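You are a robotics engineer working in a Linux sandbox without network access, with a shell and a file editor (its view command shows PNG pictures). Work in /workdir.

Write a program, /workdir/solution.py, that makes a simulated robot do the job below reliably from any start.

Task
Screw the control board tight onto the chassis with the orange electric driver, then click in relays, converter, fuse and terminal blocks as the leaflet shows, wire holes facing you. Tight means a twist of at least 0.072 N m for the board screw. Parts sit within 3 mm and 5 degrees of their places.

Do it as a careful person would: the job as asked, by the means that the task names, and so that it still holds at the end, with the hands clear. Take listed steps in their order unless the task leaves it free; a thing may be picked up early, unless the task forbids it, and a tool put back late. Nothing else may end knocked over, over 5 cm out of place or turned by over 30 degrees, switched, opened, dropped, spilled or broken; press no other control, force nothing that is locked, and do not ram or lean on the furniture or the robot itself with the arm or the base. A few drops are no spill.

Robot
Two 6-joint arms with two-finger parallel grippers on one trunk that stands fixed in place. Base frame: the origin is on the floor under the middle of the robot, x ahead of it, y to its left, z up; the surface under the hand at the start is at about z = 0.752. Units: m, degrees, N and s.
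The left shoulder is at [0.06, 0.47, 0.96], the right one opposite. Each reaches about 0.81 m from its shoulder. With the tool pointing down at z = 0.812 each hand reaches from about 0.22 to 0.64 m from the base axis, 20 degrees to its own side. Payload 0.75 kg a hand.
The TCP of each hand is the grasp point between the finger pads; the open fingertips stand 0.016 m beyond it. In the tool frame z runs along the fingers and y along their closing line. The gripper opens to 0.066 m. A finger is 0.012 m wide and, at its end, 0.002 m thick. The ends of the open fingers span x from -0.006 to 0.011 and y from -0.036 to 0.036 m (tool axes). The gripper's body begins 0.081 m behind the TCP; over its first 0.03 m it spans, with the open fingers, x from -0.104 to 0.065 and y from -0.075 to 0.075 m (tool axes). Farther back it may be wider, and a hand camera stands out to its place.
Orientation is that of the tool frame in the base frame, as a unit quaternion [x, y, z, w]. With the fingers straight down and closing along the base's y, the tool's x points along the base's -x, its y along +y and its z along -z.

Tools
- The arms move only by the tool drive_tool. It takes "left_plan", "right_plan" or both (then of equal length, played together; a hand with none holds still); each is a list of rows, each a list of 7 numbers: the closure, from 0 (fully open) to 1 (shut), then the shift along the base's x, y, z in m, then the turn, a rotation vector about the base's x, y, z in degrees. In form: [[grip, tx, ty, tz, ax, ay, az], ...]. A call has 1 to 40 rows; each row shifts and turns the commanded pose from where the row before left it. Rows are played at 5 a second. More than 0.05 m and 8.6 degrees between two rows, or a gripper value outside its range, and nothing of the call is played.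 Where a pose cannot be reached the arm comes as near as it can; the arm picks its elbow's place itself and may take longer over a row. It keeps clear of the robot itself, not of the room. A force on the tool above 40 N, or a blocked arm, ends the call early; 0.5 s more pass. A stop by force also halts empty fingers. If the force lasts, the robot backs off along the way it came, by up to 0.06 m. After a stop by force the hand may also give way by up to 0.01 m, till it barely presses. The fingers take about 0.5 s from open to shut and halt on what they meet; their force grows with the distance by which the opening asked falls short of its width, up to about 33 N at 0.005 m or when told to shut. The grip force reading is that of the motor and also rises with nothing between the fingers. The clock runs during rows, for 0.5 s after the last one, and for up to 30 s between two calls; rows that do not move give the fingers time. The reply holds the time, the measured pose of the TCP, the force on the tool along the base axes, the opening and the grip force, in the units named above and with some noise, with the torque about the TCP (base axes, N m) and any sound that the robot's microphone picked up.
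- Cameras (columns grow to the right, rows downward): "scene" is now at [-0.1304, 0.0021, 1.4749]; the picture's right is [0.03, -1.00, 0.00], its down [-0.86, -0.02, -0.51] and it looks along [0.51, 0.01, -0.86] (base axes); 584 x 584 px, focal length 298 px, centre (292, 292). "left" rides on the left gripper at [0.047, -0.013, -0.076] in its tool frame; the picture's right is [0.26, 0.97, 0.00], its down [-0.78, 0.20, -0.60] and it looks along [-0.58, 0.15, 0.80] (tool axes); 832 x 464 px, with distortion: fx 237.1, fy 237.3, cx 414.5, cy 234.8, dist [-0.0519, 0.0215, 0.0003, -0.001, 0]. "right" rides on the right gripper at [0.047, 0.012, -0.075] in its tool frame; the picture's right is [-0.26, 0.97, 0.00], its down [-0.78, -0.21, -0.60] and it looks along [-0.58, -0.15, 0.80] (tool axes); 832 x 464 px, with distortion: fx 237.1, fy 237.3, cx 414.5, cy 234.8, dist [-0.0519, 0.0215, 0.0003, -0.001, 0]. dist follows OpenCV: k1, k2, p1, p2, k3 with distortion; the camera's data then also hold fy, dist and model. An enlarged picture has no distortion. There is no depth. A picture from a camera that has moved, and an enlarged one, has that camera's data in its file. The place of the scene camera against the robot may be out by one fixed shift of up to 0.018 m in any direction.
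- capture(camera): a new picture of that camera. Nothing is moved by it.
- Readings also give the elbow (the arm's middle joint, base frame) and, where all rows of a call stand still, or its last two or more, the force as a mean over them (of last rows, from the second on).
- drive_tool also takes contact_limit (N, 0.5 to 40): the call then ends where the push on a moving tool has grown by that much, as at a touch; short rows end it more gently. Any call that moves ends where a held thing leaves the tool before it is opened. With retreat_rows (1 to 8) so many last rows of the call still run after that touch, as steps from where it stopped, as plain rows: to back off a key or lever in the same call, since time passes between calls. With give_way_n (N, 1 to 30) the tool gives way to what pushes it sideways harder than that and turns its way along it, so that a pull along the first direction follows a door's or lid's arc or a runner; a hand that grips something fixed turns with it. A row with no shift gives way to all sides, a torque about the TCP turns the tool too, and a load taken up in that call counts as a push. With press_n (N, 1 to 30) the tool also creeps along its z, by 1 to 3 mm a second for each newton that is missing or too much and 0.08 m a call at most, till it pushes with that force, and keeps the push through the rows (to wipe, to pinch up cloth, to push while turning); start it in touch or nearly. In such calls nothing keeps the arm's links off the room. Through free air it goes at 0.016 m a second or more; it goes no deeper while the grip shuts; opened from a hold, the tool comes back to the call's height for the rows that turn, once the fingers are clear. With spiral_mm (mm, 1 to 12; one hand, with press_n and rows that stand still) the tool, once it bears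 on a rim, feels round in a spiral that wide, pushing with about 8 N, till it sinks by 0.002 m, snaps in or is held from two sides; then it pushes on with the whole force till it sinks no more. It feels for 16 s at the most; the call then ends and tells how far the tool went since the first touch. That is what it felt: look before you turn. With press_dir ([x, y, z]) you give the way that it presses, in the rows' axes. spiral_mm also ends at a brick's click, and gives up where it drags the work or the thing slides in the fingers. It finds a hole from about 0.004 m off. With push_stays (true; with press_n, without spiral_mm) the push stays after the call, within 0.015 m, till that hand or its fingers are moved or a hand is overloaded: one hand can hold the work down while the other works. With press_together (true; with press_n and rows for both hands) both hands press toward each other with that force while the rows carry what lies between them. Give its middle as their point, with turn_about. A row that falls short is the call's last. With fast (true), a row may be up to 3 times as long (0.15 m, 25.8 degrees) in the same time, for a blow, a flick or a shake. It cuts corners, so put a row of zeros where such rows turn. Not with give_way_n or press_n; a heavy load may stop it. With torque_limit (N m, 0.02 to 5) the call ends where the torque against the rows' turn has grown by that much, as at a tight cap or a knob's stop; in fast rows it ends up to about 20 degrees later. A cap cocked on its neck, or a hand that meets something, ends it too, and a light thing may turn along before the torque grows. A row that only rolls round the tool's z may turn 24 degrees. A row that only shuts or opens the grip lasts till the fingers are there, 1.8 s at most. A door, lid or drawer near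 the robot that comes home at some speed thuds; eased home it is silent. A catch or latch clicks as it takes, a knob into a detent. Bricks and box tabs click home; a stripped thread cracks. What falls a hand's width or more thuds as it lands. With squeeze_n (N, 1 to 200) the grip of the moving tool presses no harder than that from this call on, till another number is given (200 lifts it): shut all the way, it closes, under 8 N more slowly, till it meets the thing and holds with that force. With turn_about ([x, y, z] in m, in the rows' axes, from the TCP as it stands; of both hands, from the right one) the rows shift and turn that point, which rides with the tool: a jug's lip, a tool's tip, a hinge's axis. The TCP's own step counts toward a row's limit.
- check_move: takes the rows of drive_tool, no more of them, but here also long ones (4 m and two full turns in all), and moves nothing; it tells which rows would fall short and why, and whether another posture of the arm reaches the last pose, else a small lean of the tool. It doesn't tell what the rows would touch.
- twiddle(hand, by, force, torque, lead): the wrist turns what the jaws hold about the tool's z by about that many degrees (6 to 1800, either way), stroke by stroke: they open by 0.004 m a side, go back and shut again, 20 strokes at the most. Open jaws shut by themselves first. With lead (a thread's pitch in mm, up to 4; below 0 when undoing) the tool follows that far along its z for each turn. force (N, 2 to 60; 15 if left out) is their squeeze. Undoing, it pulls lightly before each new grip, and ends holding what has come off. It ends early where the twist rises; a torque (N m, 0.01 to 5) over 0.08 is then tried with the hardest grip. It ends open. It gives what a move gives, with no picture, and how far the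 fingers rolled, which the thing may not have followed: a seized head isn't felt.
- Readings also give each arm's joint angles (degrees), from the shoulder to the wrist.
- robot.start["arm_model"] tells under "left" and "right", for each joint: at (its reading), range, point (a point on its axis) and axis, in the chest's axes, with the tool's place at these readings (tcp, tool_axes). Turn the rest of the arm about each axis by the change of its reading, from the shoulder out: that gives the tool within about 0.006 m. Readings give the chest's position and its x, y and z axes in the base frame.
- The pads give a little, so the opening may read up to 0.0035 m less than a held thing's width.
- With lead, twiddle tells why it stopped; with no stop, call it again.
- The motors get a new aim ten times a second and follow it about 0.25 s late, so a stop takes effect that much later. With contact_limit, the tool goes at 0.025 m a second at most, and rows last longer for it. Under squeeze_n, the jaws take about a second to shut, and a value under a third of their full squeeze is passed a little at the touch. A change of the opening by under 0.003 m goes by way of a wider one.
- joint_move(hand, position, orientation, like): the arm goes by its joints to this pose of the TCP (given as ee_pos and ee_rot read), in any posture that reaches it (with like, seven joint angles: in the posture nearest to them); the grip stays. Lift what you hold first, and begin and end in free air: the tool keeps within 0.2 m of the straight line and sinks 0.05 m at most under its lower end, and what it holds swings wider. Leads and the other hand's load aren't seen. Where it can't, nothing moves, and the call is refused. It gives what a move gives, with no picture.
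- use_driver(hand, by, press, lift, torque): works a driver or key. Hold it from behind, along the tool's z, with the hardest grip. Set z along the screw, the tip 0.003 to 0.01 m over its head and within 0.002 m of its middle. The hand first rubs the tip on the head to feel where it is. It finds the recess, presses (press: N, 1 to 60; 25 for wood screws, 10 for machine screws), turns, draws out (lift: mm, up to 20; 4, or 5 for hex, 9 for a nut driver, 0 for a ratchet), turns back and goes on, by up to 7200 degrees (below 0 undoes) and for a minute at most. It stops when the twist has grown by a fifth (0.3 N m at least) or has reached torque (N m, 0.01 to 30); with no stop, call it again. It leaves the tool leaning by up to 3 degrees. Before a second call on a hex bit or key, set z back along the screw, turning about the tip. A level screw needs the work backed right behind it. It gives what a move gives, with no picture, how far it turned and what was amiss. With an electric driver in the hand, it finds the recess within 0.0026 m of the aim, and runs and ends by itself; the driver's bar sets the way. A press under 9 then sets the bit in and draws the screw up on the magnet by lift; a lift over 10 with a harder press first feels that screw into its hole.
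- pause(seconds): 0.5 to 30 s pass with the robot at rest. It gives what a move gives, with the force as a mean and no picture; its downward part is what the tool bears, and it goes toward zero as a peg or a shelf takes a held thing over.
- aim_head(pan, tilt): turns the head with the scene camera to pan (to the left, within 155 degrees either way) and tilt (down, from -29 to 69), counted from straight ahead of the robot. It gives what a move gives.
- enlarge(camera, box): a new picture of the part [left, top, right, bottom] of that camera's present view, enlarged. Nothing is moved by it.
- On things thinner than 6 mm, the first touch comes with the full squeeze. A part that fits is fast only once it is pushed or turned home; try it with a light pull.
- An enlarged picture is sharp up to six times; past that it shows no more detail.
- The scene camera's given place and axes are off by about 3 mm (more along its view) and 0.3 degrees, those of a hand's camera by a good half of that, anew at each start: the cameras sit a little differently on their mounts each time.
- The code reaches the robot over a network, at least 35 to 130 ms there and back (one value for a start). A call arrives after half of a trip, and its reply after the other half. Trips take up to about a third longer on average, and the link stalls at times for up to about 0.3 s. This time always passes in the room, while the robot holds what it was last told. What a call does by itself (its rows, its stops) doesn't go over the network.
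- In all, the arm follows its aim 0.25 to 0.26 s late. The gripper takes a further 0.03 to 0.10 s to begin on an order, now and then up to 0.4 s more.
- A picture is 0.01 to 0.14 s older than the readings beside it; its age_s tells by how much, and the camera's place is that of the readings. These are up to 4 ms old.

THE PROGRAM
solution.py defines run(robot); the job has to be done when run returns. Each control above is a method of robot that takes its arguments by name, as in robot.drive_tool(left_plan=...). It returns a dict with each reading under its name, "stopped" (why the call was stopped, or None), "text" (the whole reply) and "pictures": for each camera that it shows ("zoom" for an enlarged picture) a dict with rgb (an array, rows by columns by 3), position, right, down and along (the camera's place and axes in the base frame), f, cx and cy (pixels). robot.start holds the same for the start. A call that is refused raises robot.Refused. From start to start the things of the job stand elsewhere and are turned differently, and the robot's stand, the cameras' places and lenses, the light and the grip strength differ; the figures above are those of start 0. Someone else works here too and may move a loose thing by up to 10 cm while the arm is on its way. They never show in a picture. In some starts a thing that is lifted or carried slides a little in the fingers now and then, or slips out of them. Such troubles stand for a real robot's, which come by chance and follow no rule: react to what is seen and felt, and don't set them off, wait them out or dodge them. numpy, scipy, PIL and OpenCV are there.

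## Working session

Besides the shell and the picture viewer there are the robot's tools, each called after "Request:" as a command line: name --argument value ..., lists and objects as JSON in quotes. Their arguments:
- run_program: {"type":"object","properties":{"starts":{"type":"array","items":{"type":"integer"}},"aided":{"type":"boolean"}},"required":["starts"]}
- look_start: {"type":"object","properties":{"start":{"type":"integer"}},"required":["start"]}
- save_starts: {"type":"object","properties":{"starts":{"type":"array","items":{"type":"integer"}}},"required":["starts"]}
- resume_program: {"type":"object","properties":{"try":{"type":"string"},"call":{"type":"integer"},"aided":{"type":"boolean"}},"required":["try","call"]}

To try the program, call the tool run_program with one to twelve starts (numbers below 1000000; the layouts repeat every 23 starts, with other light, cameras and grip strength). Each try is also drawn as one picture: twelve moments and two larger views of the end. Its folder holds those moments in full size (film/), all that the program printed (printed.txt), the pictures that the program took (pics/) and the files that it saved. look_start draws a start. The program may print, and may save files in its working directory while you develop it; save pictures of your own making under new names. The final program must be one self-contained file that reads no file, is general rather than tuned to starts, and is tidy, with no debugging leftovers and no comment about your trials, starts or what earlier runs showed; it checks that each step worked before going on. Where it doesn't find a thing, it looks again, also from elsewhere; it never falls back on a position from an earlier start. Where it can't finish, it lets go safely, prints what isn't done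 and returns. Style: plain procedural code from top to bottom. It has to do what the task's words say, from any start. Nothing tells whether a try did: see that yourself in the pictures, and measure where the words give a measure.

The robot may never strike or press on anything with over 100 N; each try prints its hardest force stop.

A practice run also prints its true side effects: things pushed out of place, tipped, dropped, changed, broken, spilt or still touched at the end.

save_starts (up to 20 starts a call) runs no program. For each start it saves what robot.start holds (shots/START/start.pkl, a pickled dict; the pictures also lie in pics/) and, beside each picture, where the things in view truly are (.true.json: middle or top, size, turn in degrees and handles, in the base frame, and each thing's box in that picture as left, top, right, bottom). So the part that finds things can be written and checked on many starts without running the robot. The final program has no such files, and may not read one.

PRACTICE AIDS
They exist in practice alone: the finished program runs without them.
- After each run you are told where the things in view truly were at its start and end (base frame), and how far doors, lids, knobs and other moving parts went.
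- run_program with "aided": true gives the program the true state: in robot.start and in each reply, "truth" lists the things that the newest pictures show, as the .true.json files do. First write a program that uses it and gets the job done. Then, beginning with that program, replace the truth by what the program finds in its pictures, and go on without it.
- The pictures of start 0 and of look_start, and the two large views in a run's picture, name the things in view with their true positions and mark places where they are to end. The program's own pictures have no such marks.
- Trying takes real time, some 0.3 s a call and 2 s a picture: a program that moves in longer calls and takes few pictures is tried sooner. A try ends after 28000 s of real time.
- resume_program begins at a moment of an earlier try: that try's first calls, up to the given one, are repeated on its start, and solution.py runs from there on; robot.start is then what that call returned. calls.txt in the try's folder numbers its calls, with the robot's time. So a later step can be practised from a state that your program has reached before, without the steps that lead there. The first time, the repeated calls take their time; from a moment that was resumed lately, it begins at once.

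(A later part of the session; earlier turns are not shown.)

View /workdir/runs/038_start210/film.png

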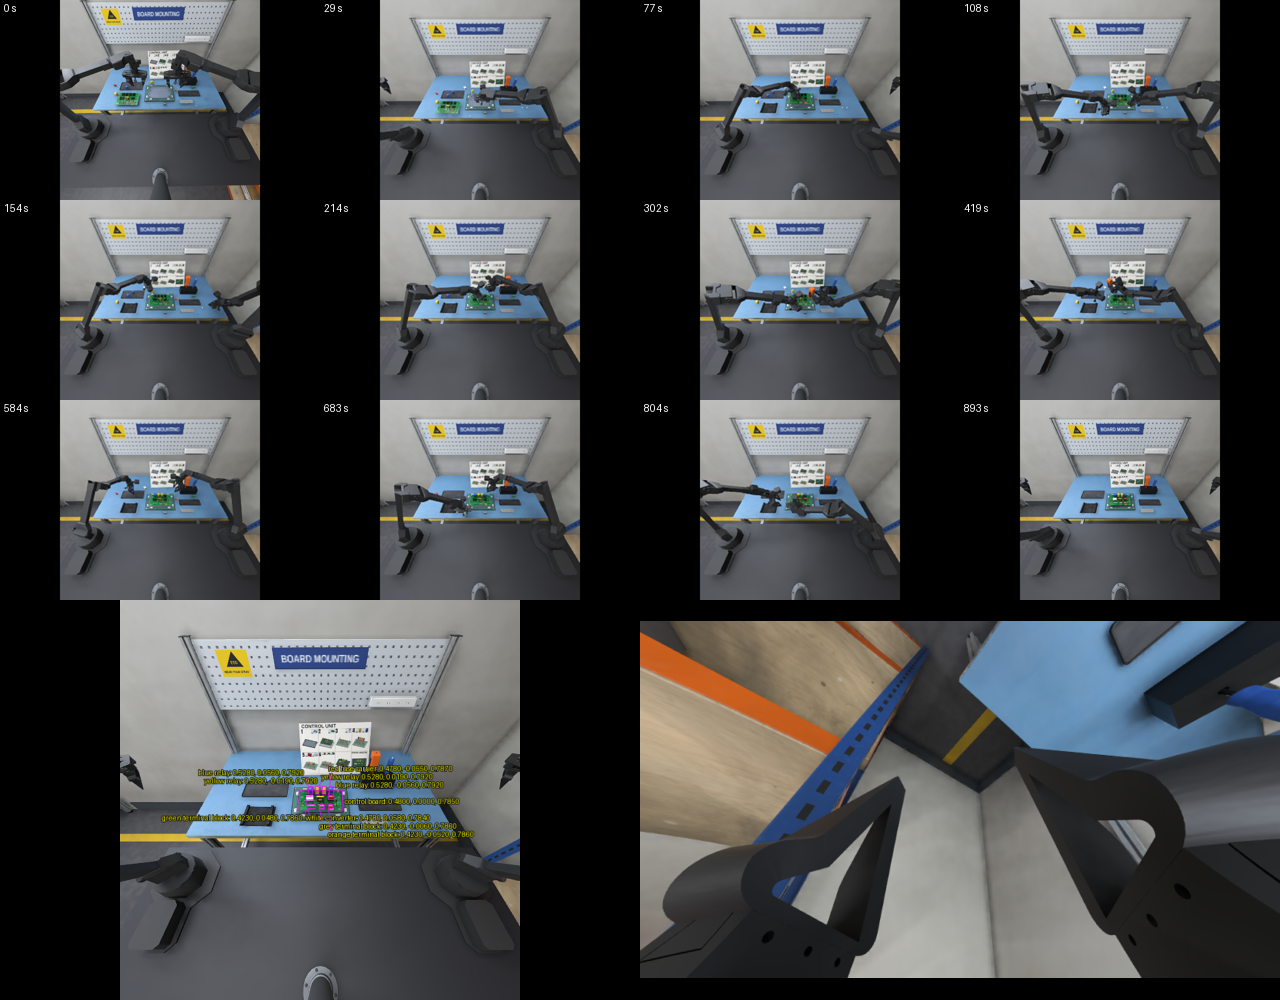

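```bash
cd /workdir && cat src/f_move.py src/i_hand.py
```

```text
# ------------------------------------------------------------------ moving

class Trouble(Exception):
    """A step didn't work."""


def burden(arm):
    return WEIGHTS.get(arm["load"]["kind"], 0) if arm["load"] else 0


def strength_left(arm, q, weight):
    """What the shoulder has left to rise with; at zero it can only just hold the arm out."""
    return 1.4 - gravity_levers(arm, q)[1] * (1 + 0.09 * weight)


def lag(arm, q, way):
    """How far the soft joints come to rest from their aim after turning that way (-1 to 1)."""
    load = gravity_levers(arm, q)
    sag = load * [0, 1.25, 0.9, 0.3, 0.3, 0] + arm["bias"][0] - burden(arm) * jacobian(arm, q)[2] / JOINT_STIFFNESS
    friction = [0.14, 0.2, 0.1, 0.1, 0.1, 0.12] + np.abs(load) * [0, 0.55, 0, 0, 0, 0] + arm["bias"][1]
    return sag - friction * way


def learn_lag(arm, wanted, way):
    miss = np.clip(arm["q"] - wanted, -1, 1) * np.abs(way)
    arm["bias"] = np.clip(arm["bias"] + [0.2 * miss, -0.15 * miss * way], [[-1], [-0.1]], [[1], [0.6]])


def play(job, arm, aims, grips=None, **options):
    """Send joint aims to the arm as rows of drive_tool."""
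    grips = [arm["grip"]] * len(aims) if grips is None else grips
    aims = np.clip(aims, JOINT_LOW - JOINT_RESERVE, JOINT_HIGH + JOINT_RESERVE)
    for first in range(0, len(aims), 40):
        rows = []
        for aim, grip in zip(aims[first:first + 40], grips[first:]):
            step = twist_between(chain(arm, arm["aim"])[0], chain(arm, aim)[0]).round(9)
            rows.append([float(grip), *step[:3].tolist(), *np.degrees(step[3:]).tolist()])
            arm["aim"], arm["grip"] = np.array(aim), grip
        reply = take_readings(job, job["robot"].drive_tool(**{arm["name"] + "_plan": rows}, **options))
        job["heard"] += str(reply.get("heard") or "")
        if reply["stopped"] or "out of reach" in reply["text"] or np.abs(arm["q"] - arm["aim"]).max() > 14:
            note("out of step", arm["name"], arm["q"], arm["aim"])  # DEV
            take_readings(job, job["robot"].pause(seconds=0.5))
            arm["aim"], arm["in step"] = arm["q"] - lag(arm, arm["q"], 0), False
            break
    for each in job["arms"]:
        if each["load"] and each["opening"] < 2 * MM:
            lost, each["load"] = each["load"], None
            lose(job, lost, hand_frame(each)[:3, 3])
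            raise Trouble("the " + lost["kind"] + " has left the " + each["name"] + " hand")
    return reply


def check_free(arm, reply):
    """Make sure that a move through free air met nothing."""
    if reply["stopped"] and "left the tool" not in reply["stopped"]:
        raise Trouble("the " + arm["name"] + " arm was stopped on its way")


def paced(arm, aims, speed):
    """Rows that lead smoothly from the first of these aims through the others; speed is in m/s."""
    fine = [aims[0]]
    for a, b in zip(aims, aims[1:]):
        fine.extend(np.linspace(a, b, int(np.abs(b - a).max() / 3) + 2)[1:])
    frames, turns = [chain(arm, q)[0] for q in fine], np.diff(fine, axis=0)
    steps = np.array([twist_between(a, b) for a, b in zip(frames, frames[1:])])
    spare = np.array([strength_left(arm, q, burden(arm)) for q in fine[1:]])
    seconds = np.max([norm(steps[:, :3]) / speed, 0.3 * norm(steps[:, 3:]) / speed, np.abs(turns).max(1) / 50,
                      -turns[:, 1] / np.maximum(40 * spare, 1.5)], 0)
    clock = np.r_[0, np.cumsum(seconds + 1e-9)]
    count = int(clock[-1] / 0.2) + 1
    pace = np.r_[0.5, np.ones(count - 1), 0.5] if clock[-1] * speed > 0.02 else np.ones(count)
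    times = np.cumsum(pace) / pace.sum() * clock[-1]
    return list(np.array([np.interp(times, clock, column) for column in np.transpose(fine)]).T)


def get_in_step(job, arm, aim=None):
    """Tell the arm by its joints to be where it is, or at an aim close by, so that its aim is known exactly."""
    aim = np.clip(arm["q"] - lag(arm, arm["q"], 0) if aim is None else aim, JOINT_LOW, JOINT_HIGH)
    tool = chain(arm, aim)[0]
    try:
        take_readings(job, job["robot"].joint_move(
            hand=arm["name"], position=tool[:3, 3].tolist(), like=np.insert(aim * arm["signs"], 2, 0).tolist(),
            orientation=Rotation.from_matrix(tool[:3, :3]).as_quat().tolist()))
        arm["aim"], arm["in step"] = aim, True
    except job["robot"].Refused as refusal:
        print("The", arm["name"], "arm goes on from its reading:", refusal)


def line_joints(arm, q, goal):
    """Postures along the straight way to the goal frame, or None."""
    start, route = hand_frame(arm, q), [q]
    twist = twist_between(start, goal)
    count = int(max(norm(twist[:3]) / 0.012, norm(twist[3:]) / 0.05)) + 1
    for share in np.arange(1, count + 1) / count:
        q = joints_for(arm, nudged(start, twist * share), q)
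        if q is None or np.abs(q - route[-1]).max() > 25:
            return None
        route.append(q)
    return route


def glide(job, arm, goal, speed=0.05, learn=True, **options):
    """Move the hand along a straight line."""
    route = line_joints(arm, arm["q"], goal)
    if route is None:
        raise Trouble("the " + arm["name"] + " hand doesn't reach")
    ways = np.tanh(np.diff(route, axis=0) / 0.05)
    aims = [q - lag(arm, q, way) for q, way in zip(route, [ways[0], *ways])]
    rows = paced(arm, [arm["aim"], aims[0]], 0.15) + paced(arm, aims, speed)
    reply = play(job, arm, rows + rows[-1:], **options)
    if learn and arm["in step"]:
        learn_lag(arm, route[-1], ways[-1])
    note("glide miss", twist_between(goal, hand_frame(arm)) / spread(1, 1), arm["force"])  # DEV
    return reply


def settle(job, arm, goal, within):
    """Glide to the goal, and draw each joint on by what it lacks if the hand comes to rest too far from it."""
    if not arm["in step"]:
        get_in_step(job, arm)
    check_free(arm, glide(job, arm, goal))
    for _ in range(3):
        miss = (hand_frame(arm) - goal)[:3, 3]
        if norm(miss * [1, 1, 0.6]) < within:
            break
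        if arm["force"] @ unit(miss) > 11:
            raise Trouble("something is in the way of the " + arm["name"] + " hand")
        q = joints_for(arm, goal, arm["q"])
        way = np.tanh((q - arm["q"]) / 0.05)
        lead, least = arm["aim"] - arm["q"], -lag(arm, q, 0.7 * way)
        aim = q + np.where((least - lead) * way > 0, least, lead)
        check_free(arm, play(job, arm, paced(arm, [arm["aim"], aim], 0.1)))
        note("settle miss", twist_between(goal, hand_frame(arm)) / spread(1, 1), arm["force"])  # DEV


def push(job, arm, goal, force, rest=1, stir=0.0):
    """Move to the goal, or till something is in the way, and bear down there with about this force; with stir, the
    aim then goes twice round a circle of that radius."""
    q, deeper = (joints_for(arm, shifted(goal, -Z * depth), arm["q"], -2) for depth in (0, 2 * MM))
    if q is None or deeper is None:
        raise Trouble("the " + arm["name"] + " hand doesn't reach")
    way = np.tanh((deeper - arm["q"]) / 0.05)
    tip = chain(arm, q)[0] @ (arm["hold"] if arm["load"] else np.eye(4))
    start, end = arm["q"] - lag(arm, arm["q"], way), q - lag(arm, q, way)
    beyond = end - force * jacobian(arm, q, tip[:3, 3])[2] / JOINT_STIFFNESS
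    rows = paced(arm, [arm["aim"], start], 0.15) + paced(arm, [start, end], 0.02) + paced(arm, [end, beyond], 0.04)
    sideways = np.degrees(np.linalg.pinv(jacobian(arm, q), 0.02)[:, :3])
    rows += [beyond + sideways @ turn(Z, angle)[:, 0] * stir for angle in range(0, 720, 60) if stir]
    reply = play(job, arm, rows + [beyond] * rest)
    note("push", force, twist_between(goal, hand_frame(arm), tip[:3, 3]) / spread(1, 1), arm["force"])  # DEV
    return reply


def set_opening(job, arm, width, **options):
    return play(job, arm, [arm["aim"]], [float(np.clip(1 - width / 0.066, 0, 1))], **options)


def skin(solids, step):
    """Points all over the solids."""
    points = [np.zeros((0, 3))]
    for centre, half in solids:
        grid = np.stack(np.meshgrid(*(np.linspace(-1, 1, int(2 * h / step) + 2) for h in half)), -1).reshape(-1, 3)
        points.append(carry(centre, grid[np.abs(grid).max(1) == 1] * half))
    return np.vstack(points)


def distances(points, obstacles):
    """From each of the packed solids to each point; below zero inside."""
    centres, halves = obstacles
    beyond = np.abs((points - centres[:, None, :3, 3]) @ centres[:, :3, :3]) - halves[:, None]
    return norm(np.maximum(beyond, 0)) + np.minimum(beyond.max(-1), 0)


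def gap(points, obstacles):
    """The least distance between points and packed solids, up to 4 cm."""
    middle = points.mean(0, keepdims=True)
    near = distances(middle, obstacles)[:, 0] < norm(points - middle).max() + 0.04
    return distances(points, (obstacles[0][near], obstacles[1][near])).min(initial=0.04)


def hand_shape(arm, opening, load=()):
    """Groups of points in the tool frame, each with the room that it needs beyond the fingers'."""
    fingers = finger_outline(opening, mm(0, 4, 9, 15, 22, 30, 40, 52, 70))
    fingers = np.concatenate([fingers, (fingers[:, ::2] + fingers[:, 1::2]) / 2], 1).reshape(-1, 3)
    if "skin" not in arm:
        arm["skin"] = [(skin([box], 0.012), 3 * MM) for box in gripper_solids(arm)]
    return [(fingers, 0)] + arm["skin"] + ([(skin(load, 0.015), 0)] if load else [])


def present_shape(arm):
    return hand_shape(arm, arm["opening"], placed(arm["load"]["model"]["solids"], arm["hold"]) if arm["load"] else ())


def clearance(arm, q, shape, obstacles):
    hand, joints = hand_frame(arm, q), chain(arm, q)[2]
    forearm = gap(np.linspace(joints[2], joints[3], 10), (obstacles[0], obstacles[1] + 0.05))
    return min(forearm, *(gap(carry(hand, points), obstacles) - room for points, room in shape))


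def obstacles_for(job, arm=None, but=()):
    """The things on the bench, packed; for an arm, the other arm and its load as well."""
    solids = solids_of(standing(job, but))
    if arm:
        other = other_arm(job, arm)
        solids += arm_solids(other) + ([] if any(other["load"] is thing for thing in but) else load_solids(other))
    return packed(solids)


def raised(arm, q, height, fold=0):
    """The posture with the hand about that much higher and, by fold degrees of the elbow, nearer."""
    angle = np.degrees(height / max(norm(chain(arm, q)[2][3, :2] - arm["shoulder"][:2]), 0.3))
    fold = np.clip(135 - q[2], 0, fold)
    wrist = (angle - fold / 2) * np.cos(np.radians(q[3]))
    return np.clip(q + [0, -angle - fold / 2, fold, 0, wrist, 0], JOINT_LOW, JOINT_HIGH)


def drawn_in(arm, q):
    """The posture with the elbow folded and the hand tipped up to keep its height, which relieves the shoulder."""
    axes = chain(arm, q)[0][:3, :3]
    axes = turn(unit(np.cross(axes[:, 2], Z)), 32) @ axes
    wrist = chain(arm, q + [0, -1.5, 20, 0, 0, 0])[2][3]
    return np.clip(ideal_joints(arm, pose(wrist + axes[:, 2] * HAND, axes), q), JOINT_LOW + 5, JOINT_HIGH - 5)


def route_room(arm, route, shape, obstacles, enough):
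    """By how much a route keeps more room than it should; gives up below enough."""
    postures = np.array(route[:1] + paced(arm, route, 0.1))
    points = np.array([chain(arm, q)[0][:3, 3] for q in postures])
    gone = np.r_[0, np.cumsum(norm(np.diff(points, axis=0)))]
    first, last = (clearance(arm, q, shape, obstacles) for q in (route[0], route[-1]))
    wanted = np.minimum(0.022, np.minimum(first + 0.12 * gone, last + 0.12 * (gone[-1] - gone)) - 3 * MM)
    room = 1.0
    for i in np.argsort(np.arange(len(postures)) * 0.618 % 1):
        room = min(room, clearance(arm, postures[i], shape, obstacles) - wanted[i])
        if room < enough:
            break
    return room


def find_route(job, arm, goal):
    shape, obstacles, outsets = present_shape(arm), obstacles_for(job, arm), [[arm["q"]]]
    if strength_left(arm, arm["q"], burden(arm)) < min(0.08, strength_left(arm, goal, burden(arm)) - 0.03):
        outsets.insert(0, [arm["q"], drawn_in(arm, arm["q"])])
    best, best_room = None, -0.008
    for outset in outsets:
        ends = [(q, hand_frame(arm, q)[2, 3]) for q in (outset[-1], goal)]
        for extra, fold in [(None, 0), (0.01, 0), (0.04, 0), (0.08, 0), (0.03, 40), (0.14, 0), (0.08, 70), (0.22, 0),
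                            (0.2, 50), (0.3, 20)]:
            over = [raised(arm, q, max(ends[0][1], ends[1][1]) + extra - z, fold) for q, z in ends if extra]
            room = route_room(arm, outset + over + [goal], shape, obstacles, best_room)
            if room > best_room:
                best, best_room = outset + over + [goal], room
            if room > 0:
                return best
    return best


def travel(job, arm, goal, opening=0.066):
    """Move through free air to a posture; the other arm makes way if it has to. Empty fingers go to the opening."""
    if not arm["in step"]:
        get_in_step(job, arm)
    if not arm["load"]:
        arm["grip"], arm["opening"] = 1 - opening / 0.066, max(opening, arm["opening"])
    other = other_arm(job, arm)
    movable = not other["load"] and not is_parked(other) and goal is not arm["park"]
    crowded = movable and clearance(arm, goal, present_shape(arm), packed(arm_solids(other))) < 0.025
    route = None if crowded else find_route(job, arm, goal)
    if route is None and movable:
        park(job, other)
        route = find_route(job, arm, goal)
    if route is None:
        raise Trouble("there is no free way for the " + arm["name"] + " arm")
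    way = np.tanh((route[-1] - route[-2]) / 0.05)
    aims = [arm["aim"]] + [q - lag(arm, q, 0) for q in route[1:-1]] + [goal - lag(arm, goal, way)]
    rows = paced(arm, aims, 0.13 if burden(arm) else 0.2)
    check_free(arm, play(job, arm, rows + rows[-1:]))
    if not arm["in step"]:
        # Rows may end where the wrist is straight; a move by the joints gets past that.
        rows = rows[np.abs(rows - arm["q"]).max(1).argmin() + 2:] + rows[-1:]
        get_in_step(job, arm, rows[0])
        check_free(arm, play(job, arm, rows))
    if np.abs(arm["q"] - goal).max() > 10:
        raise Trouble("the " + arm["name"] + " arm doesn't get to where it is sent")


def is_parked(arm):
    return np.abs(arm["q"] - arm["park"]).max() < 5


def park(job, arm):
    if not is_parked(arm):
        travel(job, arm, arm["park"])


def pointing(arm, point, tilt=0, spin=0):
    """A tool frame at the point: fingers down, tilted away from the shoulder, camera on the shoulder's side."""
    out = point - arm["shoulder"]
    return pose(point, turn(Z, np.degrees(np.arctan2(out[1], out[0])) + spin) @ turn(Y, 180 - tilt))


def sees(arm, q, points, blockers):
    """Whether the hand's camera has a clear view of the points in this posture."""
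    hand = hand_frame(arm, q)
    camera = hand @ arm["mount"]
    local = carry(inverse(camera), points)
    framed = np.all(np.abs(local[:, :2]) < local[:, 2:] * [0.8, 0.6]) and local[:, 2].max() < 0.42
    return framed and not hidden(camera[:3, 3], points, blockers + placed(finger_solids(0.066), hand)).any()
< truncated lines 311-375 >
                return unit(eye - middle) @ front > 0.45 and sees(arm, q, face, blockers)

            q = viewpoint(job, arm, middle, 0.18, (40, 52, 30), sorted(range(-135, 136, 15), key=abs), suits)
            if q is not None and thing["marks"][0] < 0.6:
                travel(job, arm, q)
                look_closely(job, arm, thing)
    if thing["marks"][0] < 0.3:
        raise Trouble("the wire holes of the " + thing["kind"] + " aren't to be seen")


def close_on(job, arm, thing, grip, width):
    """Shut the fingers on the thing and check that they hold it."""
    set_opening(job, arm, 0)
    hold = inverse(hand_frame(arm)) @ thing["frame"]
    note("opening", arm["opening"] * 1000, width * 1000, twist_between(inverse(grip), hold, PAD) / spread(1, 1))  # DEV
    least = 0.008 if skew_of(thing["kind"], grip) > 6 else width - 0.006
    if not least < arm["opening"] < width + 0.002:
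        set_opening(job, arm, opening_for(max(width, arm["opening"])))
        glide(job, arm, backed_off(thing["kind"], hand_frame(arm)), learn=False)
        raise Trouble("the fingers didn't close on the " + thing["kind"] + " as they should")
    arm["hold"] = nudged(inverse(grip), twist_between(inverse(grip), hold, PAD) * [1, 0, 1, 0, 1, 0], PAD)
    arm["load"], arm["width"], arm["first hold"] = thing, min(width, arm["opening"] + 0.002), arm["hold"]


def take(job, plan):
    """Go to the thing, look at it, grip and lift it. Returns False, with an empty hand, if it lies otherwise than
    the plan has it."""
    thing, arm, grip, kind = plan["thing"], plan["arm"], plan["grip"], plan["thing"]["kind"]
    planned = thing["frame"] @ grip
    near = joints_for(arm, planned)
    travel(job, arm, joints_for(arm, backed_off(kind, planned), near), opening_for(plan["width"], plan["wide"]))
    make_room(job, arm, near)
    sight(job, arm)
    picture = look_closely(job, arm, thing)
    change = twist_between(planned, thing["frame"] @ grip)
    if norm(change[:3]) > 0.012 or norm(change[3:]) > np.radians(12):
        return False
    thing["tried"].append(planned)
    glide(job, arm, backed_off(kind, thing["frame"] @ grip, 0.4))
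    model, point, blockers = thing["model"], carry(thing["frame"] @ grip, PAD), blockers_for(job, [thing])
    pictures = [picture, hand_picture(job, arm, around(middle_of(thing), model["radius"] + 0.005))]
    found = fit(pictures, model, thing["frame"], spread(2, (1, 1, 2)), (10, 7, 5, 3), blockers, point)
    last = fit(pictures[1:], model, found["frame"], spread(0.3, 0.3), (4, 3), blockers, point)
    note("near", found["hits"], found["share"], last["share"], twist_between(thing["frame"], found["frame"], point) / spread(1, 1))  # DEV
    sketch(job, pictures[1], model, last["frame"], blockers)  # DEV
    if last["share"] < 0.2 and last["shown"] > 15:
        return False
    thing["frame"] = last["frame"]
    if thing["home"] is None:
        thing["home"] = thing["frame"]
    if point[2] - lowest_point(model, thing["frame"]) < 0.009:
        settle(job, arm, shifted(thing["frame"] @ grip, Z * 0.004), 1.3 * MM)
        push(job, arm, thing["frame"] @ grip, 0.3)
    else:
        settle(job, arm, thing["frame"] @ grip, 1.3 * MM)
    close_on(job, arm, thing, grip, plan["width"])
    glide(job, arm, shifted(thing["frame"] @ grip, Z * (0.08 if kind == "driver" else 0.035)), learn=False)
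    if skew_of(kind, grip) >= 6:
        measure_load(job, arm)
    return True


def make_room(job, arm, q):
    """Send the other arm away if it is close to this posture."""
    other = other_arm(job, arm)
    if not other["load"] and clearance(arm, q, present_shape(arm), packed(arm_solids(other))) < 0.02:
        park(job, other)


def load_frame(arm):
    return hand_frame(arm) @ arm["hold"]


def hand_for(arm, frame, above=0.0):
    """The hand's frame that has its load at this frame, or so much above it."""
    return shifted(frame, Z * above) @ inverse(arm["hold"])


def load_views(job, arm, cameras, point, reach):
    """Pictures of this part of the load from the head and from these arms' cameras, all in the hand's frame."""
    point = carry(load_frame(arm), point)
    room = around(point, reach)
    pictures = [scene_picture(job, room)]
    pictures += [hand_picture(job, each, room, 700 if each is arm else 1100) for each in cameras if each]
    to_hand = inverse(hand_frame(arm))
    views = [dict(picture, frame=to_hand @ picture["frame"]) for picture in pinned(job, pictures, point)]
    return views, placed(blockers_for(job, [arm["load"]]), to_hand)


def measure_load(job, arm, watcher=None):
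    """See how the load truly sits in the hand; returns its frame."""
    thing, model, hold = arm["load"], arm["load"]["model"], arm["hold"]
    views, blockers = load_views(job, arm, (watcher, arm), model["middle"], model["radius"] + 0.008)
    if thing["kind"] in PARTS:
        views = close_views(views, model, carry(hold, model["middle"]))
    swing = min(0.02 / model["radius"], 1) ** 0.5
    usual = spread((1.2, 0.8, 1.2), np.array([2, 3, 2]) * swing)
    found = search(views, model, hold, usual, blockers, PAD, 5 if thing["kind"] == "screw" else 2)
    if found["share"] < 0.7:
        guesses = [(hold, spread((4, 0.8, 4), (1, 14 * swing, 1)))]
        guesses += [(arm["first hold"], usual)] if thing["kind"] == "screw" else []
        guesses += [(hold @ upright(0 * Z, yaw), spread(2, 4))
                    for yaw in (-50, -32, -15, 15, 32, 50) if thing["kind"] in PARTS]
        least = 1.35 * found["score"] + 3
        for start, sigma in guesses:
            other = search(views, model, start, sigma, blockers, PAD, 2 if len(guesses) > 2 else 6)
            if other["score"] > least and gap(PAD[None], packed(placed(model["solids"], other["frame"]))) < 5 * MM:
                found, least = other, other["score"]
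    note("load", found["hits"], found["share"], twist_between(arm["hold"], found["frame"], PAD) / spread(1, 1), "tip", (found["frame"] - arm["hold"])[:3, 3] * 1000)  # DEV
    for view in views: sketch(job, view, model, found["frame"], blockers)  # DEV
    if found["hits"] > 10 and found["share"] > 0.38:
        arm["hold"] = found["frame"]
    return load_frame(arm)


def measure_tip(job, arm, watcher):
    """Make sure of where the driver's tip is, from close by."""
    model, hold = arm["load"]["model"], arm["hold"]
    views, blockers = load_views(job, arm, [watcher], Z * 0.015, 0.03)
    found = fit(views, model, hold, spread(1, 0.2), (12, 8, 6, 4, 3), blockers)
    note("tip", found["hits"], found["share"], (found["frame"] - arm["hold"])[:3, 3] * 1000)  # DEV
    for view in views: sketch(job, view, model, found["frame"], blockers)  # DEV
    if found["share"] > 0.5:
        arm["hold"] = found["frame"]


def watch(job, arm, hand, point):
    """Bring the other hand's camera to bear on the point at which this one will work; returns that arm or None."""
    other, kind = other_arm(job, arm), arm["load"]["kind"]
    postures = [joints_for(arm, frame, arm["q"]) for frame in (hand, backed_off(kind, hand))]
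    busy = [box for q in postures if q is not None for box in arm_solids(arm, q)]
    blockers = blockers_for(job, [arm["load"]]) + placed(gripper_solids(arm), hand)
    shape, points = hand_shape(other, 0.066), around(point + Z * 0.008, 0.006)

    def suits(q):
        return clearance(other, q, shape, packed(busy)) > 0.025 and sees(other, q, points, blockers)

    eye = (hand_frame(other) @ other["mount"])[:3, 3]
    if norm(eye - point) > 0.27 or unit(eye - point)[2] > 0.7 or other["opening"] < 0.06 or not suits(other["q"]):
        q = viewpoint(job, other, point, 0.2, (30, 40, 22, 52), suits=suits)
        if q is None:
            park(job, other)
            return None
        travel(job, other, q)
        sight(job, other)
    return other


def seat_for_load(room, arm, seats):
    """The effort of the easiest of these frames for the load as it sits in the hand, and that frame."""
    for spare in mm(4, 9):
        cost, seat = best_seat(room, arm, inverse(arm["hold"]), arm["width"], [shifted(s, Z * spare) for s in seats])
        if cost < OUT_OF_REACH:
            break
    return cost, shifted(seat, -Z * spare)


def choose_seat(job, arm, seats):
    """The easiest of the seats for the load as it sits in the hand, or else one that it only just gets to."""
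    room, grip = room_for(job, arm["load"]), inverse(arm["hold"])
    cost, seat = seat_for_load(room, arm, seats)
    if cost < OUT_OF_REACH:
        return seat
    postures = [(joints_for(arm, seat @ grip), seat) for seat in seats]
    postures = [(q, seat) for q, seat in postures if q is not None
                and clearance(arm, q, hand_shape(arm, arm["opening"]), room["obstacles"]) > -3 * MM]
    if not postures:
        raise Trouble("the " + arm["load"]["kind"] + " doesn't sit well in the hand")
    return min(postures, key=lambda entry: strain(entry[0]))[1]


def bring_over(job, arm, seats, depth=0.0, watched=True):
    """Carry the load to just over the easiest of the seats, which lie so deep under their mouth, and measure it there;
    anew if it has moved in the hand. Returns that seat and the arm that looks on."""
    thing = arm["load"]
    for _ in range(3):
        seat = choose_seat(job, arm, seats)
        q = joints_for(arm, hand_for(arm, seat, depth + 0.022), joints_for(arm, hand_for(arm, seat)))
        if q is None:
            raise Trouble("the " + arm["name"] + " hand doesn't reach")
        travel(job, arm, q)
        watcher = watch(job, arm, hand_for(arm, seat), seat[:3, 3] + Z * depth) if watched else None
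        if not thing["model"]["small"]:
            sight(job, arm)
            measure_load(job, arm, watcher)
        glide(job, arm, hand_for(arm, seat, depth + (0.019 if thing["kind"] == "screw" else 0.008)))
        sight(job, arm)
        before = load_frame(arm)
        if norm(twist_between(before, measure_load(job, arm, watcher)) / spread(3, 5)) < 1:
            break
    return seat, watcher


def feel_in(job, arm, watcher, mouth, slack):
    """Dab the load at a hole, each time where that most likely is, till it sinks in."""
    steps = np.arange(-3, 3.01, 0.2) * MM
    offsets = np.array([(x, y, 0) for x in steps for y in steps])
    apart = norm(offsets[:, None] - offsets)
    chance, drift = (1 + (norm(offsets) / MM) ** 2) ** -2.0, np.zeros(3)
    for dab in range(18):
        offset = offsets[(np.exp(-apart ** 2 / (slack ** 2 + 0.5 * MM ** 2)) @ chance).argmax()]
        target = shifted(mouth, offset - drift)
        if dab % 3 == 2:
            glide(job, arm, hand_for(arm, target, 0.019 - 0.004 * (dab % 2)))
            measure_load(job, arm, watcher)
        settle(job, arm, hand_for(arm, target, 0.003), 1.5 * MM)
        push(job, arm, hand_for(arm, target, -1.5 * MM), 1.2)
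        tip = (load_frame(arm) - mouth)[:3, 3]
        note("dab", dab, (target - mouth)[:2, 3] * 1000, tip * 1000)  # DEV
        if tip[2] < -1.0 * MM:
            push(job, arm, hand_for(arm, shifted(mouth, tip * [0.5, 0.5, 0]), -4 * MM), 1.5)
            note("deeper", (load_frame(arm) - mouth)[:3, 3] * 1000)  # DEV
            if (load_frame(arm) - mouth)[2, 3] < -2.3 * MM:
                return
        chance *= 1 - 0.8 * np.exp(-(norm((offsets - tip)[:, :2]) / slack) ** 2)
        drift = np.clip(drift + (tip - offset) * [0.45, 0.45, 0], -2 * MM, 2 * MM)
    raise Trouble("the " + arm["load"]["kind"] + " doesn't go in")


def stir_in(job, arm, watcher, mouth):
    """Bear down on a socket with the part and stir, till it sinks in."""
    for x, y in ((0, 0), (0, 0), (1.5, 0), (-1.5, 0), (0, 1.5), (0, -1.5)):
        target = shifted(mouth, mm(x, y, 0))
        settle(job, arm, hand_for(arm, target, 0.004), 1.5 * MM)
        push(job, arm, hand_for(arm, target, -2.5 * MM), 6, 2, 3.5 * MM)
        note("stir", x, y, (load_frame(arm) - mouth)[:3, 3] * 1000)  # DEV
        if (load_frame(arm) - mouth)[2, 3] < -1.8 * MM or has_clicked(job):
            return
        glide(job, arm, hand_for(arm, mouth, 0.008), learn=False)
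        measure_load(job, arm, watcher)
    raise Trouble("the " + arm["load"]["kind"] + " doesn't go in")


def has_clicked(job):
    """Whether a part has been heard to snap in, and not to pop out again."""
    return job["heard"].rfind("snap") > job["heard"].rfind("pop")


def let_go(job, arm, wide=True):
    """Open the fingers and draw the hand back; returns what it held."""
    thing, hand = arm["load"], hand_frame(arm)
    thing["frame"], arm["load"] = load_frame(arm), None
    set_opening(job, arm, opening_for(arm["width"], wide))
    ways_out = [backed_off(thing["kind"], hand), shifted(hand, -0.05 * hand[:3, 2]),
                backed_off(thing["kind"], hand, 0.5)]
    reachable = [frame for frame in ways_out if line_joints(arm, arm["q"], frame)]
    glide(job, arm, (reachable + ways_out)[0], 0.07, learn=False)
    return thing


def put_down(job, arm, frames):
    seat, _ = bring_over(job, arm, frames, watched=False)
    make_room(job, arm, arm["q"])
    push(job, arm, hand_for(arm, seat, -MM), 0.8, 2)
    if (load_frame(arm) - seat)[2, 3] > 6 * MM:
        job["bare"][norm(bench_grid(4 * MM, seat[2, 3]) - seat[:3, 3]) < 0.03] = 0
        raise Trouble("the " + arm["load"]["kind"] + " doesn't come down to the bench there")
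    let_go(job, arm)["tried"] = []


def way_in_hand(arm):
    return {"cost": 0, "thing": arm["load"], "arm": arm, "grip": inverse(arm["hold"]), "width": arm["width"],
            "stop": None}


def lies_on_board(job, thing):
    return np.all(np.abs(carry(inverse(on_board(job, 0, 0, 0)), middle_of(thing))[:2]) < mm(75, 110))


def fetch(job, kind, seats):
    """Get a loose thing of this kind, first of all one that lies on the board, into a hand that can bring it to one of
    the seats; returns that arm."""
    for tries in range(7):
        if not sure_things(job, kind):
            hunt(job, kind)
        things = loose_things(job, kind)
        things = [thing for thing in things if lies_on_board(job, thing)] or things
        if "terminal" in kind and things[0]["marks"][0] < 0.6:
            find_front(job, things[0])
        plan = plan_fetch(job, [ways_to_take(job, thing) for thing in things], seats)
        if plan is None and not tries:
            inspect(job, things[0])
        elif plan is None:
            neighbours = in_the_way(job, things[0])
            if not neighbours:
                for thing in things:
                    forget(job, thing)
                raise Trouble("no hand can get at the " + kind)
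            put_aside(job, neighbours[0])
        elif take(job, plan):
            if skew_of(kind, plan["grip"]) >= 6:
                plan = plan_fetch(job, [[way_in_hand(plan["arm"])]], seats)
            if plan is None:
                break
            if plan["stop"] is None:
                return plan["arm"]
            put_down(job, plan["arm"], [plan["stop"]])
    raise Trouble("the " + kind + " doesn't come into a hand the right way")
```

```bash
cd /workdir && for s in 200 201 202 203 204 205 206 207 208 209 210 211; do echo -n "$s: "; grep -E "pause" runs/038_start$s/calls.txt | tr '\n' ';'; echo; done; grep -n -B14 -A12 "pause" runs/038_start210/calls.txt | head -90; ls runs/038_start210/pics | wc -l; ls runs/038_start210/pics | head -20; cat dev/env.py | head -120; cat dev/hooks.py
```

```text
200: 629 840.1 s pause;
201: 
202: 745 917.8 s pause;
203: 464 606.9 s pause;
204: 
205: 
206: 
207: 
208: 701 961.7 s pause;
209: 
210: 438 565.1 s pause;591 784.7 s pause;
211: 
424-424 543.9 s drive_tool
425-425 549.0 s drive_tool
426-426 555.0 s drive_tool
427-427 555.1 s enlarge
428-428 557.0 s drive_tool
429-429 557.0 s enlarge
430-430 557.2 s enlarge
431-431 557.3 s enlarge
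432-432 557.3 s enlarge
433-433 559.1 s drive_tool
434-434 560.0 s drive_tool
435-435 560.7 s drive_tool
436-436 561.5 s drive_tool
437-437 564.1 s drive_tool
438:438 565.1 s pause
439-439 567.7 s drive_tool
440-440 569.5 s drive_tool
441-441 570.8 s drive_tool
442-442 573.0 s drive_tool
443-443 573.0 s enlarge
444-444 573.1 s enlarge
445-445 573.2 s enlarge
446-446 575.5 s joint_move
447-447 580.4 s drive_tool
448-448 580.4 s enlarge
449-449 580.5 s enlarge
450-450 580.6 s enlarge
--
577-577 765.2 s drive_tool
578-578 765.2 s enlarge
579-579 765.7 s enlarge
580-580 765.8 s enlarge
581-581 767.9 s drive_tool
582-582 768.0 s enlarge
583-583 769.8 s drive_tool
584-584 770.6 s drive_tool
585-585 771.4 s drive_tool
586-586 772.1 s drive_tool
587-587 773.1 s drive_tool
588-588 775.1 s drive_tool
589-589 780.7 s drive_tool
590-590 783.6 s drive_tool
591:591 784.7 s pause
592-592 786.4 s joint_move
593-593 790.3 s drive_tool
594-594 794.6 s drive_tool
595-595 794.6 s enlarge
596-596 796.1 s drive_tool
597-597 796.1 s enlarge
598-598 796.3 s enlarge
599-599 796.4 s enlarge
600-600 796.5 s enlarge
601-601 798.0 s drive_tool
602-602 798.8 s drive_tool
603-603 799.5 s drive_tool
582
000_left.json
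000_left.png
000_right.json
000_right.png
000_scene.json
000_scene.png
008_scene.json
008_scene.png
009_scene.json
009_scene.png
010_zoom.json
010_zoom.png
011_zoom.json
011_zoom.png
012_zoom.json
012_zoom.png
013_zoom.json
013_zoom.png
014_zoom.json
014_zoom.png
import glob,sys
sys.path.insert(0,'/workdir/dev')
for f in sorted(glob.glob('/workdir/src/[a-z]_*.py'))+['/workdir/dev/hooks.py']: exec(compile(open(f).read(),f,'exec'))
DEV['sk']=False
def bgr(p): return np.clip(p['rgb'][:,:,::-1],0,255).astype(np.uint8)
def show(name,ims,cols=1,sc=1):
    ims=[cv2.resize(i,None,fx=sc,fy=sc,interpolation=cv2.INTER_CUBIC if sc>1 else cv2.INTER_AREA) for i in ims]
    H=max(i.shape[0] for i in ims);W=max(i.shape[1] for i in ims)
    ims=[cv2.copyMakeBorder(i,0,H-i.shape[0],0,W-i.shape[1],0) for i in ims]
    while len(ims)%cols: ims.append(ims[0]*0)
    cv2.imwrite('/workdir/view/'+name+'.jpg',np.vstack([np.hstack(ims[i:i+cols]) for i in range(0,len(ims),cols)]),[cv2.IMWRITE_JPEG_QUALITY,88])
def pk(p): return Fat(open(sorted(glob.glob('/workdir/runs/'+p))[-1],'rb')).load()
def log(run):
    f=open(sorted(glob.glob('/workdir/runs/'+run+'/log2.pkl'))[-1],'rb');L=[]
    while True:
        try: L.append(pickle.load(f))
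        except EOFError: return L
def adjust(make,P,pics,frame,sig=spread(0.3,0.05),reaches=(10,8,6,5,4,3,3),free=None,prior=0.05,blockers=()):
    """fit the numbers P of a model make(**P); each picture may shift by sig"""
    ks=free or list(P);P=dict(P);F0=frame if isinstance(frame,list) else [frame]*len(pics);T=list(F0)
    for reach in reaches:
        M=make(**P);D=[]
        for k in ks:
            e=make(**dict(P,**{k:P[k]+1e-4}))['edges'];D.append((e[:,AT]-M['edges'][:,AT])/1e-4 if len(e)==len(M['edges']) else 0*M['edges'][:,AT])
        D=np.stack(D,-1);H=np.eye(len(ks))*prior;g=np.zeros(len(ks));sh=[]
        for i,pic in enumerate(pics):
            r=fit([pic],M,T[i],sig,(reach,),blockers,prior=F0[i]);T[i]=F=r['frame'];sh.append(r['share'])
            keep,found,n,w=match_edges(pic,M,F,reach,blockers)
            if not len(keep): continue
            pts=carry(F,M['edges'][keep,AT]);loc=carry(inverse(pic['frame']),pts)
            pull=(np.c_[n,-(n*loc[:,:2]).sum(1)/loc[:,2]]*pic['f']/loc[:,2:])@pic['frame'][:3,:3].T
            A=np.c_[pull,np.cross(pts-F0[i][:3,3],pull)];B=np.einsum('ni,nik->nk',pull@F[:3,:3],D[keep]);m=((found-project(pic,pts))*n).sum(1)
            w=w/(1+(m/(reach/2.5))**2)**2
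            U=np.linalg.inv(A.T@(A*w[:,None])+np.diag(sig**-2.));W=B.T@(A*w[:,None])
            H+=B.T@(B*w[:,None])-W@U@W.T;g+=B.T@(w*m)-W@U@(A.T@(w*m)-twist_between(F0[i],F)/sig**2)
        for k,d in zip(ks,np.linalg.solve(H,g)): P[k]+=d
    print({k:round(float(P[k]),2) for k in ks},np.array(sh))
    return P,T
def cast(pic,uv,point,normal):
    e=pic['frame'][:3,3];w=rays(pic,uv);return e+w*(((point-e)@normal)/(w@normal))[...,None]
import json
def fromfile(f,frame,g):
    p=json.load(open(f[:-4]+'.json'));p['rgb']=cv2.imread(f)[:,:,::-1];return as_picture(p,given_frame(p) if frame is None else frame,g)
def rectify(p,F,z,xr,yr,s=8):
    xs=np.arange(xr[1],xr[0],-1/s);ys=np.arange(yr[1],yr[0],-1/s);A,B=np.meshgrid(xs,ys,indexing='ij')
    im=np.clip(255*(np.clip(sample(p['rgb'],project(p,carry(F,np.stack([A,B,A*0+z],-1)*MM))),0,255)/255)**.6,0,255).astype(np.uint8)[:,:,::-1].copy()
    for x in range(int(np.ceil(xr[0]/10))*10,xr[1],10): v=int((xr[1]-x)*s);im[v:v+1,::5]=(255,0,255);cv2.putText(im,str(x),(0,v),0,.4,(0,255,255))
    for y in range(int(np.ceil(yr[0]/10))*10,yr[1],10): u=int((yr[1]-y)*s);im[::5,u:u+1]=(255,0,255);cv2.putText(im,str(y),(u,10),0,.4,(0,255,255))
    return im

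import functools,io,contextlib
@functools.lru_cache(None)
def tape(run):
    L={l[0]:l for l in log(run)};ns=[n for n in L if L[n][1] in('enlarge','capture')]
    fs=sorted(glob.glob('/workdir/runs/%s/pics/*.png'%run),key=lambda f:int(os.path.basename(f).split('_')[0]))
    return L,dict(zip(ns,fs[-len(ns):]))
class Tape:
    Refused=KeyError
    def __init__(s,run): s.L,s.P=tape(run)
    def __getattr__(s,name):
        def call(**k):
            DEV['n']+=1;n=DEV['n'];assert s.L[n][1]==name,(n,name,s.L[n][1]);r=dict(s.L[n][3])
            if n in s.P:
                assert k['camera']==s.L[n][2]['camera']
                p=json.load(open(s.P[n][:-4]+'.json'));p['rgb']=cv2.imread(s.P[n])[:,:,::-1];r['pictures']={'zoom':p,k['camera']:p}
            return r
        return call
def snaps(runs,name):
    return [(f.split('/')[-2],int(f.split('/')[-1][3:7])) for f in sorted(glob.glob('/workdir/runs/%s/fn_*_%s.pkl'%(runs,name)))]
def snap(run,n,name):
    n=max(m for _,m in snaps(run,name) if m<=n)
    job,a,k=pk('%s/fn_%04d_%s.pkl'%(run,n,name));job['robot']=Tape(run);job.setdefault('lost at',{});DEV['n']=n
    for x in job['arms']: x.setdefault('first hold',x['hold'])
    return job,a,k
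def replay(run,n,name):
    job,a,k=snap(run,n,name)
    try: r=globals()[name](job,*a,**k)
    except Trouble as e: r=e;print('Trouble',e)
    return job,a,r
def quiet(): return contextlib.redirect_stdout(io.StringIO())
def true_at(run,n,name,near=None):
    L=tape(run)[0]
    for m in range(n,0,-1):
        T=[t for t in (L[m][3].get('truth') or [] if m in L else []) if name in t['name'] and (near is None or norm(np.array(t['centre'])-near)<0.05)]
        if T: return T[0] if near is None else min(T,key=lambda t:norm(np.array(t['centre'])-near))

import pickle, time, sys, os, glob
np.set_printoptions(precision=2, suppress=True, linewidth=220)
DEV = {'n': 0, 'k': 0, 'sk': True}
def note(*a):
    print('[%d]' % DEV['n'], *['%.3g' % x if isinstance(x, (float, np.floating)) else x for x in a])
def draw(pic, model, frame, im=None, sc=1, blockers=()):
    if im is None: im = cv2.resize(np.clip(pic['rgb'][:, :, ::-1], 0, 255).astype(np.uint8), None, fx=sc, fy=sc, interpolation=cv2.INTER_CUBIC)
    keep, found, n, w = match_edges(pic, model, frame, 3, blockers)
    uv = project(pic, carry(frame, model['edges'][keep, AT]))
    for a, b, c in zip(uv, found, w):
        ok = c > 0.3 and norm(a - b) < 1.3
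        cv2.circle(im, tuple((((a + .5) * sc - .5) * 8).round().astype(int).tolist()), 7, (255, 0, 255) if ok else (0, 0, 255), -1, cv2.LINE_AA, 3)
    return im
def sketch(job, pic, model, frame, blockers=()):
    if isinstance(DEV['sk'], list): DEV['sk'].append(draw(pic, model, frame, blockers=blockers))
    elif DEV['sk']:
        DEV['k'] += 1
        cv2.imwrite('sk_%04d_%03d.jpg' % (DEV['n'], DEV['k']), draw(pic, model, frame, blockers=blockers), [cv2.IMWRITE_JPEG_QUALITY, 85])
class Rec:
    def __init__(s, robot):
        s.robot = robot; s.start = robot.start; s.Refused = robot.Refused; s.r = robot.start; s.f = open('log2.pkl', 'wb'); s.truth = list(robot.start.get('truth', []))
    def __getattr__(s, name):
        def call(**k):
            t = time.time(); r = getattr(s.robot, name)(**k); DEV['n'] += 1
            if 'left_ee_pos' in r: s.r = r
            if r.get('truth'): s.truth = r['truth']
            pickle.dump((DEV['n'], name, k, {a: b for a, b in r.items() if a != 'pictures'}, time.time() - t), s.f); s.f.flush()
            extra = {a: b for a, b in r.items() if not a.startswith(('left', 'right', 'chest', 'head')) and 'times;' not in a and a not in ('t', 'text', 'pictures', 'truth', 'taken', 'stops so far') and b is not None}
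            if 'out of reach' in r.get('text', ''): extra['oor'] = [l for l in r['text'].split('\n') if 'out of reach' in l]
            if extra: print('   #', DEV['n'], name, extra)
            return r
        return call
class Slim(pickle.Pickler):
    def persistent_id(s, o):
        if isinstance(o, dict):
            for k, m in MODELS.items():
                if o is m: return ('m', k)
        if isinstance(o, Rec): return ('r', 0)
        if isinstance(o, np.ndarray) and o.size > 200000: return ('a', o.shape)
class Fat(pickle.Unpickler):
    def persistent_load(s, p): return MODELS[p[1]] if p[0] == 'm' else None if p[0] == 'r' else np.full(p[1], 255, np.uint8)
def save(job, tag):
    Slim(open('job_%04d_%s.pkl' % (DEV['n'], tag.replace(' ', '_')), 'wb')).dump((job, DEV['n']))
    note('saved', tag, 't=%.0f' % job['robot'].r['t'], 'cpu=%.0f' % time.process_time())
def snapped(f):
    def g(job, *a, **k):
        if isinstance(job['robot'], Rec): Slim(open('fn_%04d_%s.pkl' % (DEV['n'], f.__name__), 'wb')).dump((job, a, k))
        return f(job, *a, **k)
    return g
for _n in ('look_closely', 'measure_load', 'see_seated', 'sight', 'survey', 'take'): globals()[_n] = snapped(globals()[_n])
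def load(robot, pattern):
    job, DEV['n'] = Fat(open(sorted(glob.glob('/workdir/runs/' + pattern))[-1], 'rb')).load()
    job['robot'] = robot; job.setdefault('lost at', {}); job.setdefault('failures', 0)
    for a in job['arms']: a.setdefault('first hold', a['hold'])
    for a in job['arms']: a['rest'][:3, :3] = Rotation.from_matrix(a['rest'][:3, :3]).as_matrix()
    for t in job['things']:
        t.setdefault('shaken', t['kind'] in job['lost at']); t.setdefault('faint', False)
        if t['kind'] in MODELS: t['model'] = MODELS[t['kind']]
    return job
def begin(robot):
    sys.stdout = open('out.txt', 'w', buffering=1)
    return Rec(robot)
def sketch_all(job, p):
    if DEV['sk'] is False: return
    im = None
    for t in standing(job)[1:]: im = draw(p, t['model'], t['frame'], im, 1, blockers_for(job, [t]))
    if isinstance(DEV['sk'], list): return DEV['sk'].append(im)
    cv2.imwrite('survey_%04d.jpg' % DEV['n'], im)
```

```bash
cd /workdir && cat > solution.py <<'E'
def run(robot):
    print(robot.start["text"][:1500])
E
```

```text
(no output)
```

Request:
resume_program --try "038_start210" --call 437

```text
start 210: the program ran to its end; ended at 564 s after 0 calls; force stops 1, the hardest at 40 N; side effects: mount relay is still touched; picture: runs/039_start210/film.png
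truly, at the start (base frame, m): control board middle [0.393, 0.322, 0.775], turned -92.0 degrees; board screw middle [0.29, 0.099, 0.75], turned -83.0 degrees; board screw middle [0.395, -0.486, 0.75], turned -31.0 degrees; board screw middle [0.304, -0.357, 0.75], turned -3.0 degrees; board screw middle [0.391, -0.434, 0.75], turned -54.0 degrees; blue relay middle [0.604, 0.318, 0.761], turned 101.0 degrees; yellow relay middle [0.626, 0.09, 0.757], turned -141.0 degrees; yellow relay middle [0.457, 0.462, 0.757], turned 89.0 degrees; blue relay middle [0.549, 0.365, 0.761], turned 28.0 degrees; white converter middle [0.698, 0.191, 0.749], turned 34.0 degrees; red fuse carrier middle [0.592, 0.515, 0.753], turned -117.0 degrees; grey terminal block middle [0.328, -0.05, 0.751], turned 106.0 degrees; green terminal block middle [0.548, -0.383, 0.751], turned -69.0 degrees; orange terminal block middle [0.508, -0.179, 0.751], turned -85.0 degrees; control chassis middle [0.48, 0.0, 0.765], turned -90.0 degrees; electric cross screwdriver middle [0.624, -0.288, 0.899], turned -90.0 degrees
truly, at the end (base frame, m): control board middle [0.48, 0.0, 0.785], turned -90.0 degrees; board screw middle [0.543, 0.1, 0.766], turned -104.0 degrees; board screw middle [0.417, -0.1, 0.766], turned -62.0 degrees; board screw middle [0.543, -0.1, 0.766], turned -52.0 degrees; blue relay middle [0.604, 0.318, 0.761], turned 101.0 degrees; yellow relay middle [0.528, -0.019, 0.796], turned -91.0 degrees; yellow relay middle [0.528, 0.019, 0.792], turned -89.0 degrees; blue relay middle [0.528, 0.056, 0.792], turned -90.0 degrees; white converter middle [0.698, 0.191, 0.749], turned 34.0 degrees; red fuse carrier middle [0.592, 0.515, 0.753], turned -117.0 degrees; grey terminal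 block middle [0.328, -0.05, 0.751], turned 106.0 degrees; green terminal block middle [0.548, -0.383, 0.751], turned -69.0 degrees; orange terminal block middle [0.508, -0.179, 0.751], turned -85.0 degrees; control chassis middle [0.48, 0.0, 0.765], turned -90.0 degrees; electric cross screwdriver middle [0.626, -0.286, 0.899], turned -91.0 degrees; terminal tray middle [0.465, -0.32, 0.744], turned -90.0 degrees
truly, parts that move: way bar (green end pushed in: it drives in; red: o slides from -5 (shut) to 5 (open) mm: 5 at the start, 5 to 5 on the way, 5 at the end; electric cross screwdriver shaft turns from 0 (shut) to 360 (open) degrees: -0 at the start, -0 to -0 on the way, -0 at the end
t: 564.1
left_ee_pos: [0.5286, -0.0138, 0.811]
left_ee_rot: [-0.029, 0.919, -0.013, 0.392]
left_contact_force: [-0.5, -0.4, 0.8]
left_ft_torque: [0.05, -0.02, 0.02]
left_opening: 0.0198
left_finger_force: 33.7
left_joint angles: [56.1, 63.9, 0.0, 43.4, -47.9, 53.7, 82.6]
left_elbow: [0.2251, 0.2249, 1.0391]
right_ee_pos: [0.5216, -0.1457, 0.9023]
right_ee_rot: [0.709, -0.661, -0.184, -0.162]
right_contact_force: [-2.9, -0.1, -0.6]
right_ft_torque: [0.03, -0.08, -0.03]
right_opening: 0.0656
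right_finger_force: 0.0
right_joint angles: [26.0, 38.9, 0.0, 66.3, 28.8, 67.2, -77.6]
right_elbow: [0.271, -0.3671, 1.1559]
left joints allow a turn about the tool's z of: [250.0, -90.0]
chest position: [-0.0, 0.0001, 0.9601]
chest axes: [[1.0, 0.0, 0.0001], [0.0, 1.0, 0.0], [-0.0001, 0.0, 1.0]]
head pan, tilt: [0.0, 50.0]
stops so far: 1, the hardest at 40 N
stopped in row 11 (left hand): the force on the tool passed its limit at 40 N (the readings are from after the stop); the commanded pose is now the measured one
```

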